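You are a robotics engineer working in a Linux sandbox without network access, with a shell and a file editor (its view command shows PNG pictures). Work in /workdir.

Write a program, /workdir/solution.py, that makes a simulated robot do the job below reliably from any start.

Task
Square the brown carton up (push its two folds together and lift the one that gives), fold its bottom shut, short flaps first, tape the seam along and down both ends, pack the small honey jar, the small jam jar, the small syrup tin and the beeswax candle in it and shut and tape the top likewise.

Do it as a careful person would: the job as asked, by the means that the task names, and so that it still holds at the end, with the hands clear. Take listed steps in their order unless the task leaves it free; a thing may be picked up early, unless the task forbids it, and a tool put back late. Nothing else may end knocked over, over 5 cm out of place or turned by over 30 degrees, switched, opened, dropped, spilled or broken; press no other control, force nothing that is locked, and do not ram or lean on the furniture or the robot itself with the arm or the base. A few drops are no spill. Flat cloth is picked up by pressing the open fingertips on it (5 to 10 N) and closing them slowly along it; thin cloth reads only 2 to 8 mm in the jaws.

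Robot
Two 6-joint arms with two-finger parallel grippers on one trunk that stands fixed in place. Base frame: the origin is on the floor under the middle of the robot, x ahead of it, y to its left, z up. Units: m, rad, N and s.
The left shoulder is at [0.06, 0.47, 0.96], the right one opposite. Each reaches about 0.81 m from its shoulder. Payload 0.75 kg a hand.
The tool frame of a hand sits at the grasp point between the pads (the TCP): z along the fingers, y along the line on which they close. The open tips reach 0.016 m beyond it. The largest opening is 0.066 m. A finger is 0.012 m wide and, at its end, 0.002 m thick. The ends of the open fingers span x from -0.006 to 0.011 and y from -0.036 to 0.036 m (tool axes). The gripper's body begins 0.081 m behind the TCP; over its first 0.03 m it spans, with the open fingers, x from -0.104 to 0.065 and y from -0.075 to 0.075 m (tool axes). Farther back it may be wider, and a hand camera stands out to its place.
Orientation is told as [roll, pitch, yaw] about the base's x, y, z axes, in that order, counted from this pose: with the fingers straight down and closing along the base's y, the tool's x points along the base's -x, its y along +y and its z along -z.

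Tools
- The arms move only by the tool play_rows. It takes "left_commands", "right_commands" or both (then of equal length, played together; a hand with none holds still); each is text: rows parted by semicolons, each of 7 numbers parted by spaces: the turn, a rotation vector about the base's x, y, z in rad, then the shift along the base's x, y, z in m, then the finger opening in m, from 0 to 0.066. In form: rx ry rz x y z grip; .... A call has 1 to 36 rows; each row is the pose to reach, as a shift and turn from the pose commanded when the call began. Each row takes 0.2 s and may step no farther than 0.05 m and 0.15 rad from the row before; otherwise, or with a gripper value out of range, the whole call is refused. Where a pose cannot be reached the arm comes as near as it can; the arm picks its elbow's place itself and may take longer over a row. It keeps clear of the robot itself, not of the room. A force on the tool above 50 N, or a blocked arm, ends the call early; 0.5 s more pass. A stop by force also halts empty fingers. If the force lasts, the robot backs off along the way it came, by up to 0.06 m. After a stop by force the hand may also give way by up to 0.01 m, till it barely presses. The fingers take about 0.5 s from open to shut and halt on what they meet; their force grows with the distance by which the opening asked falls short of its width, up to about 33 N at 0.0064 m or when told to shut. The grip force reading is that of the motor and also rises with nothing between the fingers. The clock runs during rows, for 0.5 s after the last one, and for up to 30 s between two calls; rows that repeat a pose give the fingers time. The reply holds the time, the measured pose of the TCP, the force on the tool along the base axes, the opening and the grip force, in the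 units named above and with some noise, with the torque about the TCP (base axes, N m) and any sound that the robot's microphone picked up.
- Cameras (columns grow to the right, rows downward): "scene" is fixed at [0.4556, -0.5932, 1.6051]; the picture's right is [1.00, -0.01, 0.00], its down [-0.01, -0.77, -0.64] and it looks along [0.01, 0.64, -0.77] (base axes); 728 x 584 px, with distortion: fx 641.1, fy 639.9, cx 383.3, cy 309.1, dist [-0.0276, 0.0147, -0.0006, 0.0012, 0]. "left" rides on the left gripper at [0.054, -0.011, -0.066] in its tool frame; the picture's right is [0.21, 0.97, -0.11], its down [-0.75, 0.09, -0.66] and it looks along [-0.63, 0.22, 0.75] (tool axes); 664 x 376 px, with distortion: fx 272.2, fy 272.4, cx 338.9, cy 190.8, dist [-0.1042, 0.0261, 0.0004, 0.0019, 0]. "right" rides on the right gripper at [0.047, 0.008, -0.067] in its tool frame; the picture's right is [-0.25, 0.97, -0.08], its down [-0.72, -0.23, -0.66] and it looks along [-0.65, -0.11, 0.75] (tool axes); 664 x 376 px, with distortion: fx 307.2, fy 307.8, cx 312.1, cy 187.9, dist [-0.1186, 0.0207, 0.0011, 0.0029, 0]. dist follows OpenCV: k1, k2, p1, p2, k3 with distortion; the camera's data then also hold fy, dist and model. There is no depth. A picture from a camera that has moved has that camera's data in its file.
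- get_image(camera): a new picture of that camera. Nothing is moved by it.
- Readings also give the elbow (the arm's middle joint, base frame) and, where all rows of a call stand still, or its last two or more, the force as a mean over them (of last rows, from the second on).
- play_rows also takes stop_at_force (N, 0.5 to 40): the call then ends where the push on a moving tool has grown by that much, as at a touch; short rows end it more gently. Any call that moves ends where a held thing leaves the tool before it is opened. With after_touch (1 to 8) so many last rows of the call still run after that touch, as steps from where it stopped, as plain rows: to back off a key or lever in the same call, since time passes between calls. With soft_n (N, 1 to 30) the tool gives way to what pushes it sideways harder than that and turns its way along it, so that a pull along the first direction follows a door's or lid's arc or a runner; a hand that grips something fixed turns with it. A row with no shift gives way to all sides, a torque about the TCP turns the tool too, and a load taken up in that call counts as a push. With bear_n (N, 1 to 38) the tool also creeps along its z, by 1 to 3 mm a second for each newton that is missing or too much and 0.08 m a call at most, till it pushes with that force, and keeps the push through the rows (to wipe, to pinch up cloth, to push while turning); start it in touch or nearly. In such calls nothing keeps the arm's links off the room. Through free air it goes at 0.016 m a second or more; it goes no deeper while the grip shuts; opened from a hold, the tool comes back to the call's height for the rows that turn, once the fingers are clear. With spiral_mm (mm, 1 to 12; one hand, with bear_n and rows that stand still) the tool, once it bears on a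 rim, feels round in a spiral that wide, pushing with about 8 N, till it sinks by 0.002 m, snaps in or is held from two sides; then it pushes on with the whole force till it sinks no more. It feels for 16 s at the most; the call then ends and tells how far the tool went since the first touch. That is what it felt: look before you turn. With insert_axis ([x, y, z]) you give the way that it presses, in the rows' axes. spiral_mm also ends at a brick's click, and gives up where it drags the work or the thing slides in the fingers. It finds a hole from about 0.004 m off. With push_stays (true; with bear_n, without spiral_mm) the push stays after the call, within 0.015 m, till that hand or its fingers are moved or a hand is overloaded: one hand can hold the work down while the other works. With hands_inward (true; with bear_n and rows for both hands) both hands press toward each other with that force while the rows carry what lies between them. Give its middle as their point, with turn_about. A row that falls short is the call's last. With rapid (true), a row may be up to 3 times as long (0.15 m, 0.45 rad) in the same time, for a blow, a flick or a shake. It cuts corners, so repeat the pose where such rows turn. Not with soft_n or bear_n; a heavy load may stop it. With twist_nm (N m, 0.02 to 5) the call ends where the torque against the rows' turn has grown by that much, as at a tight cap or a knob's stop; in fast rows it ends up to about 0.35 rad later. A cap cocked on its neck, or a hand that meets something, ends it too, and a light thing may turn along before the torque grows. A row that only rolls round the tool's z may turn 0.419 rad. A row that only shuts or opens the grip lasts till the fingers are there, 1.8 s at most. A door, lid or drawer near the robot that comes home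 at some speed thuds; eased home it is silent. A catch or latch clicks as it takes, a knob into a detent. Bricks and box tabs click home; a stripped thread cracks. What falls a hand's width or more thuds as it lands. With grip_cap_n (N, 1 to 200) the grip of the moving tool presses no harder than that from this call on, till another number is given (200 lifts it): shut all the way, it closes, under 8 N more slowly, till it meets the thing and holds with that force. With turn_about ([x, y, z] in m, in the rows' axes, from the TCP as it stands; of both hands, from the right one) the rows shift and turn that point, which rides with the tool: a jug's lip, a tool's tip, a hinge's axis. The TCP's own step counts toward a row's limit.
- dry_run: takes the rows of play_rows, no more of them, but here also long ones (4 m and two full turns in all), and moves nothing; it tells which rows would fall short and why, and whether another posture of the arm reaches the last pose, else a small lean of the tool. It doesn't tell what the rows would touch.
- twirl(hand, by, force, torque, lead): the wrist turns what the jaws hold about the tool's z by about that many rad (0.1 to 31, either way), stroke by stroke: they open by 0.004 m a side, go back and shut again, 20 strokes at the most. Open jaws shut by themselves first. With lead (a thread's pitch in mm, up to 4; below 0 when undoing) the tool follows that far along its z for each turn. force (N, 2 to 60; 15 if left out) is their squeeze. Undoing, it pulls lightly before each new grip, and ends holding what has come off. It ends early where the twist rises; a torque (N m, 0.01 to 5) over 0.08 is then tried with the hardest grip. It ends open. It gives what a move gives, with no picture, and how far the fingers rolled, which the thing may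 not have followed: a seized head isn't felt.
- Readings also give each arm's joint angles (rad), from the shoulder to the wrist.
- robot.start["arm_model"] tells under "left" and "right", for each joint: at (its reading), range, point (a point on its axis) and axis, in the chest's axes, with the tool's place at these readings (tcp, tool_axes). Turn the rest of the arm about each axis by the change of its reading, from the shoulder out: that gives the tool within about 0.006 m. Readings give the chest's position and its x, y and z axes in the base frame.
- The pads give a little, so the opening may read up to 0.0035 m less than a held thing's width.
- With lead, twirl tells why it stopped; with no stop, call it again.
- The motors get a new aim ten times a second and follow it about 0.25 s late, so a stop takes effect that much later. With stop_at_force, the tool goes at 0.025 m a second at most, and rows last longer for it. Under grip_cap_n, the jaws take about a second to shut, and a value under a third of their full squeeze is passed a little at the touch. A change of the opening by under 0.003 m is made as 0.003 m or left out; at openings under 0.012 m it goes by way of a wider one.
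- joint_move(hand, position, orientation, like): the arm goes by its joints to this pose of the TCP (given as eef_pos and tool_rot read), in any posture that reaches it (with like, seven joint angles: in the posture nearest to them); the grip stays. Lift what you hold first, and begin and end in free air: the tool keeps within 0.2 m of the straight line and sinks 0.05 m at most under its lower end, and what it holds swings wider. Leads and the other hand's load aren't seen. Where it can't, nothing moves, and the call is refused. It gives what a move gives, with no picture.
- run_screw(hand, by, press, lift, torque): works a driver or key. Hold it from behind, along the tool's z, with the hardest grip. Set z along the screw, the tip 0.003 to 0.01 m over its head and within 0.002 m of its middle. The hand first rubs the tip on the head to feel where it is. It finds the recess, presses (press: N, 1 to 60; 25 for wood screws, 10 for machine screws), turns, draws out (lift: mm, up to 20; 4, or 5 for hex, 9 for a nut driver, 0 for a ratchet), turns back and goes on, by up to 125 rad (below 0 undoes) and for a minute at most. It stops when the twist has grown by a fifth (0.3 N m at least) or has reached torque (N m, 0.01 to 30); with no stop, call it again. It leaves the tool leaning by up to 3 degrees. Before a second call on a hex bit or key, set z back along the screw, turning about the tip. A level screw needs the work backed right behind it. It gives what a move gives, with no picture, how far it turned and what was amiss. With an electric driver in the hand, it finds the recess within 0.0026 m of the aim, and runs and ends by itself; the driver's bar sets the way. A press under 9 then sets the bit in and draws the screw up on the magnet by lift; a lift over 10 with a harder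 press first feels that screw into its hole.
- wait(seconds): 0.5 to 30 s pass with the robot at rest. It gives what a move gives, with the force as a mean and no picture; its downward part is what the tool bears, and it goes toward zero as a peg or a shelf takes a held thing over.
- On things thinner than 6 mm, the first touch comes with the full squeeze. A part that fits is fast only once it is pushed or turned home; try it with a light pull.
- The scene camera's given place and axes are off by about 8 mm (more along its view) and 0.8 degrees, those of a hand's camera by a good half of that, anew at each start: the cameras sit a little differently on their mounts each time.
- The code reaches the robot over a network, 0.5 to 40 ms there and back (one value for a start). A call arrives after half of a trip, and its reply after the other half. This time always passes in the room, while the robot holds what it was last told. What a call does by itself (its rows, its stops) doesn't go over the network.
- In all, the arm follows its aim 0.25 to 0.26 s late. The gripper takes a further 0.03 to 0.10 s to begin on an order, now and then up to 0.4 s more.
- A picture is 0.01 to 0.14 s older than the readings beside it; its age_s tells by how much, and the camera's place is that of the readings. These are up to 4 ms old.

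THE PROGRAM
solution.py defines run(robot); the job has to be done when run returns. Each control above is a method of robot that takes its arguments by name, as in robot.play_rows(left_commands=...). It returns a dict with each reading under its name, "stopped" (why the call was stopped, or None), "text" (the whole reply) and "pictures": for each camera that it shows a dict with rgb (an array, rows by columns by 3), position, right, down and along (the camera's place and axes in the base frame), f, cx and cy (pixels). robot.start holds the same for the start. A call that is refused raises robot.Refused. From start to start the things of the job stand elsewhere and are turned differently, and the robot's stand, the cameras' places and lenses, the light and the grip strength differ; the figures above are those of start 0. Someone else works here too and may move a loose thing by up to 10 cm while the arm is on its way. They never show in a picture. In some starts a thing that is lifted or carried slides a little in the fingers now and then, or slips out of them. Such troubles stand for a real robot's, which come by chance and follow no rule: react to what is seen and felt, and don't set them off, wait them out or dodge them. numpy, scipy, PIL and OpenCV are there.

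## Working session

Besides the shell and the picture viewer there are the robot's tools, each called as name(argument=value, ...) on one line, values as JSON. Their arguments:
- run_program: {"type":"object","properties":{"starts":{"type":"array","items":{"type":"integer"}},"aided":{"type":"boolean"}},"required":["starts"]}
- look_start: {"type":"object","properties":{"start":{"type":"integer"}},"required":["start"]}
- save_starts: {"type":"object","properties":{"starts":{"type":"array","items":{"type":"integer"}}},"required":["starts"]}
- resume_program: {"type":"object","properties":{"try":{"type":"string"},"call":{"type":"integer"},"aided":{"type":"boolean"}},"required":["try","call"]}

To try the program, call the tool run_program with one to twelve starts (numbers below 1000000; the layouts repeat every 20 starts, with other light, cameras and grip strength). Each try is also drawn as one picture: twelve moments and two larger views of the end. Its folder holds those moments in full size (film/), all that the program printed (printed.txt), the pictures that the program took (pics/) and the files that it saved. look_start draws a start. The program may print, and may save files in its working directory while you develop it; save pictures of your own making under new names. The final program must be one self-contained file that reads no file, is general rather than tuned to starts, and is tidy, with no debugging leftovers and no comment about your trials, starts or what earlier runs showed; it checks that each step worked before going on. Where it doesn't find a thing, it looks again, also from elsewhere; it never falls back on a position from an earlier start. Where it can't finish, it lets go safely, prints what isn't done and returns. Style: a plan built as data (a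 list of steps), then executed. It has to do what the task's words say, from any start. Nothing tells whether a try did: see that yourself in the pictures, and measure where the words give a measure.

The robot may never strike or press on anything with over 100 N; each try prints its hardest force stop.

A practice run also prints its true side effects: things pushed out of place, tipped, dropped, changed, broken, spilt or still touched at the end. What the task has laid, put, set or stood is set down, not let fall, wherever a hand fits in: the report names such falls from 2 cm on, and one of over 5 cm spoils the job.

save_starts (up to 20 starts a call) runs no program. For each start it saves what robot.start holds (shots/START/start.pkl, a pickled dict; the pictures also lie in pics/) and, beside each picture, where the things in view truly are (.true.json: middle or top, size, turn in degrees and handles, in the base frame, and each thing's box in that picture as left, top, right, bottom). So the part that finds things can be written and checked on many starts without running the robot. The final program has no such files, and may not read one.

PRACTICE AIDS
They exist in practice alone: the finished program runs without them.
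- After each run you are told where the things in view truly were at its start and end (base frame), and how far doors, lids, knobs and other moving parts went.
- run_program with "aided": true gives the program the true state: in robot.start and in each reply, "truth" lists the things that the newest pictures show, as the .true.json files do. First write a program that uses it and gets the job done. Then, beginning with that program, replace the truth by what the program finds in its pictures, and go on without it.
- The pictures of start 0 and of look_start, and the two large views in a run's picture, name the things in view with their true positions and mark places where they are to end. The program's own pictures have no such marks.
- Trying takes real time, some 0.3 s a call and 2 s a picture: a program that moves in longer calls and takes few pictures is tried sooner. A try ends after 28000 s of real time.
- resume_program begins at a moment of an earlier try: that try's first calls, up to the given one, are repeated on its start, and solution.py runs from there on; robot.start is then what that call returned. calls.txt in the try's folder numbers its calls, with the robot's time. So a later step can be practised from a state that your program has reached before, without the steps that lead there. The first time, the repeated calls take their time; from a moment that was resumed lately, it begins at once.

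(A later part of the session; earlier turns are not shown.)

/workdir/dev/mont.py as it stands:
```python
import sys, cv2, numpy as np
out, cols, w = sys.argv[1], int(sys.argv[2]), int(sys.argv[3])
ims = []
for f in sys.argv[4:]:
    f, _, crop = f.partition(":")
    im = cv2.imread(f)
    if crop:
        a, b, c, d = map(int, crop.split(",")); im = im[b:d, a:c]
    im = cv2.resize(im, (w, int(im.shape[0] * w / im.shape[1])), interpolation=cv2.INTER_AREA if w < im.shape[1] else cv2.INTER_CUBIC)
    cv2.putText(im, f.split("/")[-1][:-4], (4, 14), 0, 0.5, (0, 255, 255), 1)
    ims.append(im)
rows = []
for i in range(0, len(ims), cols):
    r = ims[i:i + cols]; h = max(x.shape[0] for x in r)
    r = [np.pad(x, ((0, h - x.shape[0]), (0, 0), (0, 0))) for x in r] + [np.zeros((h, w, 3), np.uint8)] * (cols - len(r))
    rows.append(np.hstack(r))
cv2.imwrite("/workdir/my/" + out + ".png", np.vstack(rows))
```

View /workdir/runs/154_start980/film.png

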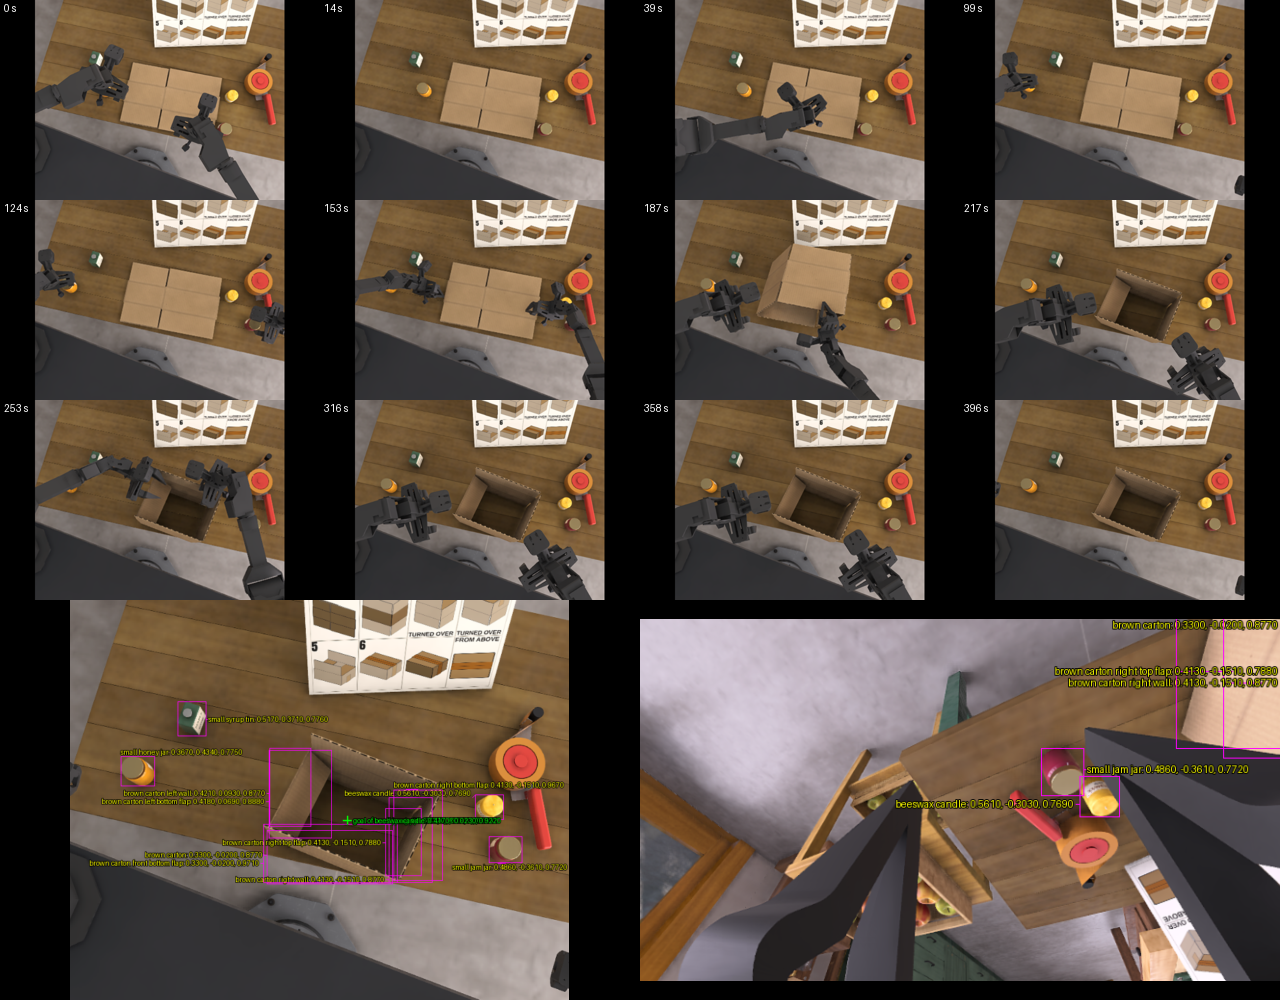

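```bash
cd /workdir; ls runs/154_start980 runs/154_start980/pics | head -150 | tr '\n' ' '; echo; cat dev/p4_carton.py
```

```text
runs/154_start980: calls.txt film film.png pics printed.txt solution.py  runs/154_start980/pics: 000_left.json 000_left.png 000_right.json 000_right.png 000_scene.json 000_scene.png 004_left.json 004_left.png 005_right.json 005_right.png 006_scene.json 006_scene.png 008_left.json 008_left.png 009_right.json 009_right.png 011_left.json 011_left.png 012_right.json 012_right.png 015_left.json 015_left.png 016_right.json 016_right.png 017_scene.json 017_scene.png 019_left.json 019_left.png 020_right.json 020_right.png 022_left.json 022_left.png 023_right.json 023_right.png 026_left.json 026_left.png 027_right.json 027_right.png 028_scene.json 028_scene.png 031_left.json 031_left.png 033_left.json 033_left.png 035_left.json 035_left.png 038_left.json 038_left.png 040_left.json 040_left.png 042_left.json 042_left.png 045_left.json 045_left.png 047_left.json 047_left.png 050_right.json 050_right.png 052_right.json 052_right.png 054_right.json 054_right.png 057_right.json 057_right.png 059_right.json 059_right.png 061_right.json 061_right.png 064_right.json 064_right.png 066_right.json 066_right.png 069_left.json 069_left.png 070_scene.json 070_scene.png 083_right.json 083_right.png 084_scene.json 084_scene.png 098_right.json 098_right.png 099_scene.json 099_scene.png 129_left.json 129_left.png 131_right.json 131_right.png 132_scene.json 132_scene.png 138_left.json 138_left.png 139_scene.json 139_scene.png 150_left.json 150_left.png 153_right.json 153_right.png 154_scene.json 154_scene.png 160_left.json 160_left.png 163_right.json 163_right.png 164_scene.json 164_scene.png 168_left.json 168_left.png 169_scene.json 169_scene.png 180_left.json 180_left.png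 182_right.json 182_right.png 183_scene.json 183_scene.png 189_left.json 189_left.png 191_right.json 191_right.png 192_scene.json 192_scene.png 196_left.json 196_left.png 197_scene.json 197_scene.png 208_left.json 208_left.png 210_right.json 210_right.png 211_scene.json 211_scene.png 217_left.json 217_left.png 219_right.json 219_right.png 220_scene.json 220_scene.png 224_left.json 224_left.png 225_scene.json 


# ---------------------------------------------------------------- the opened carton

HALF_WIDTH, HALF_LENGTH, HALF_HEIGHT, FLAP, CARD = 0.0868, 0.1218, 0.0505, 0.0866, 0.0035
SHORT_HINGE = 0.0467
LONG_FLAPS, SHORT_FLAPS = [0, 2], [1, 3]
ACROSS_SEAM = np.linspace(-0.048, 0.048, 25)
# Points round a panel, the ways along its edges and the ways out, as shares of its middle and its half sides.
PANEL_EDGES = np.stack([(X + out + along * share, along, out) for along, out in ((Y, Z), (Y, -Z), (Z, Y), (Z, -Y))
                        for share in np.linspace(-0.85, 0.85, 10 if along[1] else 5)], axis=1)
# Which of the eight panels' points lie on the flaps' free edges.
FREE_EDGES = np.outer(np.arange(8) >= 4, PANEL_EDGES[2, :, 2] >= 0).ravel()


class Carton:
    """The opened carton. Its frame is at its middle, y along the seam and z toward the flaps that are worked on.

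    Sides 0 to 3 face +x, +y, -x and -y. A flap's angle counts inward from upright.
    """

    def __init__(self, place):
        self.place = np.array(place, float)
        self.shear = np.zeros(1)
        self.flaps = np.zeros(4)
        self.lying = False
        self.on_flaps = True
        self.taped = False

    def moved(self, foot):
        """A copy that stands at this frame on the table."""
        carton = copy.deepcopy(self)
        carton.place = np.r_[foot.p, rad(heading(foot.R[:, 0]))]
        return carton

    @property
    def foot(self):
        """The frame on the table under its middle."""
        return table_frame(self.place)

    @property
    def frame(self):
        return self.foot @ self.tipped(0 if self.lying else 90)

    @property
    def top(self):
        """The frame at the middle of the seam."""
        return self.frame @ Pose(Z * (HALF_HEIGHT + CARD / 2))

    def tipped(self, degrees):
        """Its frame over the table when it is raised so far from lying on its near wall."""
        side = HALF_WIDTH * math.cos(self.shear[0]) + CARD / 2
        end = HALF_HEIGHT + (FLAP if self.on_flaps else CARD / 2)
        return Pose(Z * (side * math.cos(rad(degrees)) + end * math.sin(rad(degrees))), spin(Y, degrees - 90))

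    @property
    def skew(self):
        """How far the shear has shifted the far wall."""
        return HALF_WIDTH * vec(math.cos(self.shear[0]) - 1, math.sin(self.shear[0]), 0)

    def hinge(self, side):
        """The middle of a flap's hinge, half the hinge as a vector, and the way inward."""
        across_carton = HALF_WIDTH * vec(math.cos(self.shear[0]), math.sin(self.shear[0]), 0)
        middle, half = (across_carton, Y * HALF_LENGTH) if side in LONG_FLAPS else (Y * HALF_LENGTH, -across_carton)
        sign = 1 if side < 2 else -1
        height = HALF_HEIGHT if side in LONG_FLAPS else SHORT_HINGE
        return middle * sign + Z * height, half * sign, unit(np.cross(Z, half * sign))

    def on_flap(self, side, degrees, reach, off=0.0, along=0.0):
        """A point off the outer face of a flap at this angle, that far from its hinge."""
        middle, half, inward = self.hinge(side)
        c, s = math.cos(rad(degrees)), math.sin(rad(degrees))
        return middle + unit(half) * along + reach * (c * Z + s * inward) + off * (s * Z - c * inward)

    def grip(self, side, degrees, end, tilt, roll=0):
        """The fingertips' pose that pinches a long flap from the left (1) or right (-1), at its very end if no short flap stands there."""
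        hinge = Pose(self.hinge(side)[0], spin(Y, degrees * (side - 1)))
        return hinge @ Pose((0, end * (0.09 if self.flaps[2 - end] > 1 else 0.045), 0.057), aim(-90 * end, tilt, roll))

    def flap_through(self, side, point):
        """The angle of the flap whose outer face touches the point, and the point's distance from the hinge."""
        middle, _, inward = self.hinge(side)
        across_hinge, up = (point - middle) @ inward, (point - middle)[2]
        reach = math.hypot(across_hinge, up)
        return deg(math.atan2(across_hinge, up) + 0.003 / reach), reach

    def resistance(self, side, point, extra=0.0):
        """The force at this point that bends the flap from where it rests to there."""
        angle, reach = self.flap_through(side, point)
        rest = deg(self.flaps[side])
        torque = np.interp(angle, (rest, 15 + rest + abs(rest) / 2), (0, 0.28 if side in LONG_FLAPS else 0.2)) + extra
        return (self.on_flap(side, angle, 0, -1) - self.on_flap(side, angle, 0)) * torque / reach

    def panels(self):
        """Walls, then flaps, each as its middle and two half sides in the base frame."""
        walls, flaps = [], []
        depth = HALF_HEIGHT + FLAP * self.on_flaps
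        for side, angle in enumerate(self.flaps):
            middle, half, inward = self.hinge(side)
            up = Z * (middle[2] + depth - 0.004 * (self.on_flaps and side in SHORT_FLAPS)) / 2
            out = (math.cos(angle) * Z + math.sin(angle) * inward) * FLAP / 2
            walls.append((middle - up, half, up))
            flaps.append((middle + out, half - unit(half) * 0.0038, out))
        frame = self.frame
        return np.array(walls + flaps) @ frame.R.T + np.outer((1, 0, 0), frame.p)

    def solids(self):
        return [Solid(Pose(middle, np.column_stack([unit(a), unit(b), unit(np.cross(a, b))])), (norm(a), norm(b), CARD / 2))
                for middle, a, b in self.panels()]

    def edges(self):
        """Points on the edges of all panels, the ways along the edges and the ways out from them."""
        return (PANEL_EDGES[:, None] @ self.panels()).reshape(3, -1, 3)


def edge_field(view, blur):
    """The way that edges run round each pixel, as a complex number of twice their angle; about 1 long on a clear edge."""
    colours = contrasts(view.smooth)
    slope = np.gradient(colours, axis=0) - 1j * np.gradient(colours, axis=1)
    field = np.sum(slope ** 2, axis=2) / (np.sum(np.abs(slope) ** 2, axis=2) + 0.01)
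    return cv2.GaussianBlur(np.dstack([field.real, field.imag]), (0, 0), blur) @ (1, 1j) * math.hypot(1, blur * 0.7)


def edge_fit(carton, fields, shifts=np.zeros((1, 3)), chosen=True):
    """For each shift of the carton and each point on its edges: how clearly a view shows it, or nan where none could."""
    (points, along, _), solids, fits = carton.edges(), carton.solids(), []
    for view, field in fields.items():
        pose = view.pose
        seen = chosen & in_sight(points, pose.p, solids)
        run = (view.project(points[seen] + along[seen] * 0.01, pose) - view.project(points[seen], pose)) @ (1, 1j)
        pixels = view.project(points[seen] + shifts[:, None], pose)
        columns, rows = np.moveaxis(np.clip(pixels + 0.5, 0, view.size - 1).astype(int), -1, 0)
        fit = (field[rows, columns] * np.exp(-2j * np.angle(run))).real
        fits.append(np.where(view.holds(pixels) & view.shows(pixels), fit.clip(0, 1), np.nan))
    return np.hstack(fits)


def search_place(carton, views, count):
    """Tries places, turns and shears so many steps round those that the carton is thought to have, and keeps the best."""
    fields, steps = {view: edge_field(view, 4) for view in views}, np.arange(-count, count + 1)
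    shifts = lattice(steps * 0.01, steps * 0.01, [0]).reshape(-1, 3)
    trials = itertools.product(carton.place + np.outer(steps, (0, 0, 0, rad(4))), carton.shear + np.unique(steps // 2)[:, None] * rad(6))
    results = []
    for carton.place, carton.shear in trials:
        gains = np.nansum(edge_fit(carton, fields, shifts) - 0.2, axis=1)
        results.append((gains.max(), carton.place + np.r_[shifts[gains.argmax()], 0], carton.shear))
    _, carton.place, carton.shear = max(results, key=lambda result: result[0])


def search_flaps(carton, fields):
    """Tries each flap at all angles at which it can rest and keeps the best; in doubt, the one that it is thought to have."""
    for side in LONG_FLAPS + SHORT_FLAPS + LONG_FLAPS:
        expected, results = carton.flaps[side], []
        for carton.flaps[side] in np.radians(range(-40 if side in LONG_FLAPS else -4, 93, 4)):
            surprise = min(abs(carton.flaps[side] - expected), 1.0)
            results.append((np.nansum(edge_fit(carton, fields, chosen=FREE_EDGES) - 0.3) - 5 * surprise, carton.flaps[side]))
        carton.flaps[side] = max(results)[1]


def refine_carton(carton, views):
    """Fits place, shear and flap angles to the edges that lie near to where they are thought to be."""
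    def misses():
        points = carton.edges()[0]
        return np.concatenate([np.sum((view.project(points[good], pose) - found) * weights, axis=1)
                               for view, pose, (good, found, weights) in zip(views, poses, matches)])

    poses = [view.pose for view in views]
    unknowns = [(values, values.copy(), spreads) for values, spreads in
                ((carton.place, vec(0.02, 0.02, 1e-5, 0.1)), (carton.shear, vec(0.1)), (carton.flaps, np.full(4, 1e-4 if carton.taped else 0.05)))]
    for reach in (0.008, 0.005, 0.003):
        points, along, out = carton.edges()
        matches = []
        for view, pose in zip(views, poses):
            found, normals, span, change = strongest_edges(view, points, along, out, reach)
            good = (change > 0.25) & view.holds(found) & in_sight(points, pose.p, carton.solids())
            matches.append((good, found[good], (normals / (1 + span / 2)[:, None])[good]))
        adjust(unknowns, misses)


def fit_carton(carton, views, count):
    """How well the views show the edges of a copy of the carton that is fitted to them, from 0 to 1, and that copy."""
    carton, fields = copy.deepcopy(carton), {view: edge_field(view, 2) for view in views}
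    search_place(carton, views, count)
    refine_carton(carton, views)
    if not carton.taped:
        search_flaps(carton, fields)
    refine_carton(carton, views)
    fit = edge_fit(carton, fields)
    return np.nansum(fit) / max(np.isfinite(fit).sum(), 150), carton


def tape_seen(carton, views):
    """For rows of points across the seam, from one end wall over the top to the other: where the views show tape, and where anything."""
    end = HALF_LENGTH + CARD / 2
    seam = np.vstack([stroke((0, -end, -0.022), (0, -end, -0.008), 3), stroke(Y * -0.11, Y * 0.11, 19), stroke((0, end, -0.012), (0, end, -0.038), 3)])
    points = carton.top @ (seam[:, None] + np.outer(ACROSS_SEAM, X))
    taped = shown = False
    for view in views:
        pixels = view.project(points)
        seen = view.holds(pixels) & view.shows(pixels) & in_sight(points, view.pose.p, carton.solids())
        taped, shown = taped | seen & (view.tones(pixels)[..., :2].sum(axis=-1) > 0.75), shown | seen
    return taped, shown


def is_whole(taped, shown):
    """Whether the tape that is seen lies over all of the seam and down both ends."""
    middle = len(ACROSS_SEAM) // 2
    return taped[:, middle].mean() >= 0.7 and not (shown & ~taped)[:, middle].any()
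```

```bash
cd /workdir/dev; P=../runs/154_start980/pics; python3 mont.py a 3 520 $P/129_left.png $P/131_right.png $P/132_scene.png $P/150_left.png $P/153_right.png $P/154_scene.png $P/160_left.png $P/163_right.png $P/164_scene.png; cat p7_job.py | sed -n 1,330p
```

```text
# ---------------------------------------------------------------- the job

# Where the carton is worked on: the azimuth of its seam, and the y and the least x of its middle.
MIDWAY, ACROSS, ASLANT, DRAWN_IN = (90, 0.0, 0.41), (90, -0.04, 0.41), (133, -0.07, 0.41), (128, -0.08, 0.35)
# The posture in which the right wrist bends through to its other side, with the gun hanging nose down.
GUN_UP = vec(0.0, -0.05, 1.85, 0, 0.3, -0.5)
GUN_READY = GUN_UP * (1, 1, 1, 1, -1, 1)
# The posture in which a gun that is held by its tail swings through to the fingers' other side.
GUN_DANGLING = vec(0.0, -0.5, 2.2, 0, 0.3, 2.9)
# Stations of the gun's roller: y along the seam, z over the top, and by how many degrees the handle leads.
WALL = HALF_LENGTH + 0.014
BESIDE_WALL = (-WALL - 0.03, -0.036, -50)
ROUND_EDGE = [(-WALL - 0.012, 0.016, -45), (-WALL + 0.003, 0.038, -20), (-0.105, 0.036, 0)]
SEAM_START = vec(-0.105, 0.012, 0)
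# Places in the carton that the left short flap passes when it is folded in.
SLOTS = ((0.034, -0.07), (-0.03, -0.052), (0.036, 0.003), (-0.034, 0.011))


def path_of(arm, beats):
    return [point for beat in beats.values() for point in beat.get(arm, ())]


def apart(frame, other):
    """How far the carton's ends move from one frame to the other."""
    return max(norm(frame @ end - other @ end) for end in (Y * HALF_LENGTH, Y * -HALF_LENGTH))


def standing(frame, shear=0.0, on_flaps=True):
    carton = Carton(np.r_[frame.p, rad(heading(frame.R[:, 0]))])
    carton.shear[0], carton.on_flaps = rad(shear), on_flaps
    return carton


class Job(Worker):

    def __init__(self, robot):
        super().__init__(robot)
        self.packed, self.give, self.tape_aim = {}, 0.0, 0.0
        self.views, self.inspected = [], None

    def workplace(self, azimuth, y, least_x=0.41):
        """A frame on the table for the carton, its seam at this azimuth, as near to the robot as the table's edge allows."""
        for x in np.arange(least_x, 0.53, 0.005):
            frame = Pose((x, y, self.level), spin(Z, azimuth - 90))
            if self.table.distance(frame @ ring(0.095, -0.1)).max() < 0:
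                break
        return frame

    def squaring(self, x, stop_turn=0, pry_turn=0, pry_tilt=32):
        """The moves that open the flat carton out; x is where along the folds the hands work."""
        left, right = self.arms
        frame = self.flat.frame @ Pose(X * x)

        def stop(y, z):
            return frame @ Pose((0, y, z), aim(-90 + stop_turn, 42, -90))

        def pry(y, z, angle=0):
            tilt = np.interp(angle, (55, 116), (32, pry_tilt))
            return frame @ Pose((0, y, z), aim(90 + pry_turn, tilt, 90)) @ Pose(Y * OPEN / 2)

        def lift(*stages):
            return [pry(-0.12 - radius * math.cos(rad(angle)), CARD + radius * math.sin(rad(angle)), angle) for angle, radius in stages]

        return {"ready": {left: [(stop(0.13, 0.03), 0.0)], right: [(pry(-0.303, 0.03), OPEN)]},
                "down": {left: [stop(0.13, 0.001)], right: [pry(-0.303, 0.01)]},
                "touch": {left: [stop(0.122, 0.001)], right: [pry(-0.289, 0.01)]},
                "crack": {left: [stop(0.122, 0.001)], right: lift((8, 0.169), (16, 0.169), (24, 0.169))},
                "lift": {left: [stop(0.123, 0.001)], right: lift((40, 0.169), (55, 0.169))},
                "erect": {left: [stop(0.125, 0.001)], right: lift((70, 0.16), (82, 0.159), (96, 0.158))},
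                "give way": {left: [stop(0.155, 0.04), (stop(0.27, 0.12), OPEN)]},
                "overbend": {right: lift((106, 0.157), (116, 0.157), (125, 0.159), *[(131, 0.161)] * 3,
                                         (122, 0.17), (109, 0.176), (96, 0.18), (88, 0.21))}}

    def crack_open(self, beats, force):
        """Pushes the folds together at the level of their creases and lifts the right one, if it gives."""
        left, right = self.arms

        def squeeze(beat, push):
            inward = {left: -self.flat.frame.R[:, 1], right: unit(beat[left][-1].p - beat[right][-1] @ (Y * -OPEN / 2))}
            self.go({arm: [arm.pressing(pose, (inward[arm] - Z * 0.18) * push) + Z * trims[arm] for pose in path + path[-1:]]
                     for arm, path in beat.items()}, step=0.007); self.say("touch", F=self.flat.frame)
            return ((left.pose.p - right.pose @ (Y * -OPEN / 2)) @ self.flat.frame.R)[1:]

        trims = {left: 0, right: 0}
        squeeze(beats["down"], 0)
        for share in (0.25, 0.5, 0.75, 1):
            squeeze({arm: [beats["down"][arm][0].blend(beats["touch"][arm][0], share)] for arm in self.arms}, 0)
            for arm in self.arms:
                trims[arm] += 0.6 * (beats["touch"][arm][0].p[2] - arm.pose.p[2])
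        squeeze(beats["touch"], 4)
        span = norm(squeeze(beats["touch"], force))
        if abs(span - 0.411) > 0.01:
            raise Trouble("a hand has missed its fold")
        given = span - norm(squeeze(beats["crack"], force)); note("span %.4f given %.4f" % (span, given))
        if given < 0.003:
            squeeze(beats["touch"], 7)
            squeeze(beats["down"], 0)
            raise Trouble("the fold does not give")
        if given > 0.022 or abs(norm(squeeze(beats["lift"], 7) - (0.24, 0)) - 0.171) > 0.009:
            raise Trouble("a hand has slipped off its fold")

    def square_up(self):
        left, right = self.arms
        if self.attempt:
            views, self.carton = self.look("scene"), None
            for arm, place in itertools.product(self.arms, (*HIGH_LOOKS[:3], REST)):
                self.travel(arm, mirrored(arm, *place), OPEN)
                views += self.look(arm)
            self.find_flat(views, 100)
        x, *pry = self.easiest(right, lambda x, *pry: path_of(right, self.squaring(x, 0, *pry)),
                               variants((0, -0.025, 0.025), (0, 12, -12, 24, -24), (32, 45, 58)))
        stop = self.easiest(left, lambda *stop: path_of(left, self.squaring(x, *stop)), variants((0, 12, -12, 24, 36)))
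        beats = self.squaring(x, *stop, *pry)
        self.make_room({arm: path_of(arm, beats) for arm in self.arms},
                       np.c_[self.flat.frame @ stroke((-0.12, 0.12, 0.02), (0.12, 0.12, 0.02), 16), [0.02] * 16])
        self.mark("parked")
        for arm, [(pose, opening)] in beats["ready"].items():
            self.travel(arm, pose, opening)
        self.crack_open(beats, (16 + 2 * self.attempt) * self.firmness)
        flat, self.flat.place = self.flat.frame, None
        for name, beat in list(beats.items())[5:]:
            self.go(beat, step=0.03 if name == "give way" else 0.014); self.say(name, F=flat)
        self.carton = standing(flat @ Pose(Y * -0.049), -25)
        self.carton.lying = True

    def working_room(self):
        """Balls that cover the table where the carton is worked on."""
        spots = lattice(np.linspace(-0.07, 0.07, 4), np.linspace(-0.17, 0.17, 8), [0.04]).reshape(-1, 3)
        frames = [self.workplace(*place) for place in stroke(MIDWAY, ASLANT, 3)]
        return np.vstack([np.c_[frame @ spots, np.full(len(spots), 0.045)] for frame in frames]
                         + [self.sweep(arm, path)[1] for arm, path in self.flipping(frames[0], frames[0]).items()])

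    def make_room(self, paths, *more):
        """Sets aside what stands in the way of the hands' paths, of more balls or of later work."""
        wanted = np.vstack([self.sweep(arm, path)[1] for arm, path in paths.items()] + [self.working_room(), *more])
        for item in self.in_the_way(wanted):
            if item is not self.gun:
                self.set_aside(item, wanted)

    def track(self, views):
        """Fits the model of the carton to the views; tells whether they show it."""
        fit, carton = fit_carton(self.carton, views, 4)
        if fit < 0.6 or apart(carton.frame, self.carton.frame) > 0.035:
            fit, carton = max((fit, carton), fit_carton(self.carton, views, 11), key=lambda result: result[0])
        if fit > 0.48:
            self.carton = carton
        note("fit %.2f" % fit)
        return fit > 0.48

    def inspect(self, *arms):
        """Looks at the carton, each hand toward its own end wall, and brings the model of it up to date."""
        if self.inspected == self.reply["clock"]:
            return
        target, self.views = self.carton.frame @ (Z * 0.015), []
        for distance, spread, pitch in ((0.38, 38, 45), (0.43, 55, 60)):
            for arm in arms or self.arms:
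                inward = heading(self.carton.frame.R[:, 1] * -arm.side)
                azimuth = np.clip(heading(target - arm.shoulder), inward - spread, inward + spread)
                self.views += self.look_at(arm, target, distance, azimuth, pitch)
            self.views += self.look("scene")
            if self.track(self.views):
                self.inspected = self.reply["clock"]
                return
        raise Trouble("the carton is not to be seen as it should be")

    def expect(self, shear, *flaps):
        """Checks that the carton is no more out of square than that, and that each flap's angle is within its range."""
        self.inspect(*(arm for arm in self.arms if not arm.has_card))
        if abs(deg(self.carton.shear[0])) > shear:
            raise Trouble("the carton is not square")
        for name, angle, (low, high) in zip(("far", "left", "near", "right"), np.degrees(self.carton.flaps), flaps):
            if not low <= angle <= high:
                raise Trouble(f"the {name} flap stands at {angle:.0f} degrees")

    def work(self, paths, step=0.012):
        """Goes along the paths at a pace fit for touching things."""
        self.go({arm: path + path[-1:] for arm, path in paths.items()}, step=step, turn=0.1); self.peek()

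    def pinch(self, arm, pose, opening, *then):
        self.travel(arm, backed(pose, 0.05), opening)
        self.go({arm: [pose, pose, *then] + [0.0] * 4}, step=0.015); self.say("pinch %.4f" % arm.width, [arm], F=self.carton.frame)
        if not arm.has_card:
            raise Trouble("the fingers missed the flap")

    def let_go(self, arm):
        self.go({arm: [0.03] * 3 + [backed(arm.goal, 0.05)]}, step=0.02)

    def stand_up(self):
        """Takes the lying carton by its upper bottom flap and tips it onto its top flaps; the hand keeps hold of it."""
        self.inspect()
        right, lying = self.right, self.carton
        foot = lying.hinge(2)[0] - Z * (2 * HALF_HEIGHT + FLAP)

        def tipping(tilt, y, azimuth):
            grip = Pose(lying.on_flap(0, 0, FLAP - 0.028, 0, -0.04) - foot, aim(90, tilt))
            start = Pose(lying.frame @ foot, lying.foot.R)
            end = self.workplace(azimuth, y) @ Pose(foot * (1, 1, 0) - lying.skew)
            path = [start.blend(end, share) @ Pose(Z * lift, spin(Y, angle - 90)) @ grip for angle, share, lift in
                    ((20, 0, 0), (35, 0.2, 0.02), (50, 0.55, 0.02), (65, 0.9, 0.015), (75, 1.05, 0.008), (83, 1.03, 0.002), (90, 1, 0))]
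            astride = Pose(lying.frame @ (grip.p + foot), path[0].R)
            return [backed(astride, 0.05), astride, *path, backed(path[-1], 0.05)]

        tilt, y, azimuth = self.easiest(right, tipping, variants((20, 10, 30, 0), (-0.04, -0.06, -0.09, -0.12), (100, 90)))
        _, astride, raised, *path, _ = tipping(tilt, y, azimuth)
        self.pinch(right, astride, OPEN, 0.016, 0.016, raised)
        self.carton = standing(self.workplace(azimuth, y) @ Pose(lying.skew * -0.65), deg(lying.shear[0]) * 0.65)
        try:
            self.work({right: path})
            self.inspect(self.left)
        except Trouble:
            self.carton = lying
            raise

    def bending(self, arm, side, path, extra=0.0):
        """Aims that move the fingertips along the path over a flap with the push that its crease takes."""
        frame = self.carton.frame
        return [arm.pressing(pose, frame.R @ self.carton.resistance(side, frame.inv() @ pose.p, extra)) for pose in path]

    def against(self, arm, hold, side, path):
        """Aims that keep the pinching hand at its hold while the other one bends a flap along the path."""
        frame = self.carton.frame
        return [arm.pressing(hold, frame.R @ self.carton.resistance(side, frame.inv() @ pose.p) * (-0.7, -0.7, 0)) for pose in path]

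    def carry(self, paths, opening, force, carton):
        """Clamps the carton between both hands at the paths' second poses and lets go of it at their last but one."""
        self.make_room(paths)
        for arm, path in paths.items():
            self.travel(arm, path[0], opening)
        self.settle({arm: path[0] for arm, path in paths.items()}, 0.003, 1)
        pushes = [unit(b.p - a.p) * force for a, b in zip(paths[self.left], paths[self.right])][1:]
        self.work({arm: [path[1], arm.pressing(path[1], pushes[0] * arm.side)] for arm, path in paths.items()})
        self.carton = carton
        self.work({arm: [arm.pressing(pose, push * arm.side) for pose, push in zip(path[1:-1], pushes)] for arm, path in paths.items()})
        self.go({arm: path[-2:] for arm, path in paths.items()}, step=0.01)

    def slide(self, target):
        """With a hand at each end wall, turns the carton like the target frame and then pushes it there along its seam."""
        start, paths = self.carton.foot, {}
        height = self.carton.top.p[2] - self.level - 0.028
        frames = [start.blend(Pose(start.p, target.R), share) for share in np.linspace(0, 1, 5)] + [target]
        for arm in self.arms:
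            def sliding(tilt, lean):
                hand = spin(-Y, lean) @ aim(-90 * arm.side, tilt)
                return [frame @ Pose((0, arm.side * (HALF_LENGTH + off), height), hand)
                        for frame, off in ((start, 0.03), *((frame, 0.006) for frame in frames), (target, 0.03))]

            paths[arm] = sliding(*self.easiest(arm, sliding, variants((50, 41, 32), (0, 15, -15, 30))))
        self.carry(paths, OPEN, 3 * len(self.packed), self.carton.moved(target))

    def drag(self, target, again):
        """Draws the carton over the table to the target frame by a long flap; the fuller it is, the more it trails the hand.

        The nearer hand is preferred, and when it is done again, the one whose end has stayed behind.
        """
        def preference(arm):
            end = Y * HALF_LENGTH * arm.side
            return -norm(start @ end - goal @ end) if again else norm(arm.shoulder - start.p)

        carton, start, goal = self.carton, self.carton.frame, self.carton.moved(target).frame
        shares = np.linspace(0, 1 + 0.005 * len(self.packed) / max(apart(start, goal), 0.06), 6)
        for arm, side in itertools.product(sorted(self.arms, key=preference), (2, 0)):
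            def dragging(tilt, roll):
                path = [start.blend(goal, share) @ carton.grip(side, deg(carton.flaps[side]), arm.side, tilt, roll) for share in (*shares, 1)]
                return [backed(path[0], 0.05), *path, backed(path[-1], 0.05)]

            others = [solid for number, solid in enumerate(carton.solids()) if number != 4 + side]
            choices = [choice for choice in variants((30, 40, 20, 50, 60), (0, 180)) if gap(hand_balls(dragging(*choice)[1], 0.03), others) > 0]
            with contextlib.suppress(Trouble):
                _, *path, _ = dragging(*self.easiest(arm, dragging, choices))
                break
        else:
            raise Trouble("no hand can draw the carton to its workplace")
        self.pinch(arm, path[0], 0.03); note("easiest", "packing - drag d")
        self.carton = carton.moved(target)
        self.work({arm: path}, step=0.01)
        self.let_go(arm)

    def bring(self, station, leeway):
        """Makes sure that the carton stands near enough to a workplace. Drawn along its seam it might tip, so that way it is slid."""
        target = self.workplace(*station)
        for again in range(4):
            self.inspect()
            way = apart(self.carton.foot, target)
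            if way < leeway + 0.003 * again:
                return
            if abs((target.inv() @ self.carton.foot.p)[1]) > 0.8 * way:
                self.slide(target)
            else:
                self.drag(target, again)
        raise Trouble("the carton does not stay at its workplace")

    def fold_first(self):
        """With the right hand holding the far flap, pushes the carton square and folds the left short flap so far in that it stays down.

        A flap that jams shows that the carton is not square yet; then the right hand turns the far wall till it is free.
        """
        left, right = self.arms
        if not right.has_card:
            self.bring(ACROSS, 0.03)

            def gripped(tilt):
                pose = self.carton.frame @ self.carton.grip(0, deg(self.carton.flaps[0]), -1, tilt)
                return [backed(pose, 0.05), pose]

            self.pinch(right, gripped(*self.easiest(right, gripped, variants((20, 30, 40, 48))))[1], 0.05)
        self.inspect(left)
        clearance = 0.03 + HALF_WIDTH * abs(math.tan(self.carton.shear[0]))
        carton = standing(self.carton.foot @ Pose(self.carton.skew), 0, self.carton.on_flaps)
        carton.flaps, hold = self.carton.flaps, right.goal
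        corner = carton.frame @ Pose((HALF_WIDTH, HALF_LENGTH, 0))
        squarer = [corner @ Pose(R=spin(Z, math.copysign(turn, self.carton.shear[0]))) @ corner.inv() @ hold for turn in (2, 4, 6, 8, 10)]

        def push(angle, off=0.003):
            reach, tilt, x = (np.interp(angle, (22, 60, 92, 112, 145), values) for values in
                              ((0.066, 0.066, 0.06, 0.046, 0.038), (52, 52, 62, 48, 21), (0.032, 0.028, 0.028, 0.01, 0.002)))
            return carton.frame @ Pose(carton.on_flap(1, angle, reach, off, -x), aim(-90, tilt))

        self.travel(left, push(0, clearance), OPEN)
        self.carton = carton
        self.work({left: [push(0)]})
        for angles, least, opening, extra in (((15, 30), 0, OPEN, 0), ((45, 60, 75, 90), 85, 0.056, 0),
                                              ((105, 120, 133, 145), 105, 0.05, 0), ((145,), 0, 0.05, 0.15)):
            path = [push(angle) for angle in angles]
            self.work({left: [(pose, opening) for pose in self.bending(left, 1, path, extra)], right: self.against(right, hold, 1, path)}, step=0.01)
            while squarer and carton.flap_through(1, carton.frame.inv() @ left.pose.p)[0] < least:
                hold = squarer.pop(0)
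                self.work({right: self.against(right, hold, 1, path[-1:])})
        self.work({left: [push(120), push(90), push(80, 0.04)], right: [hold]}, step=0.02)
```

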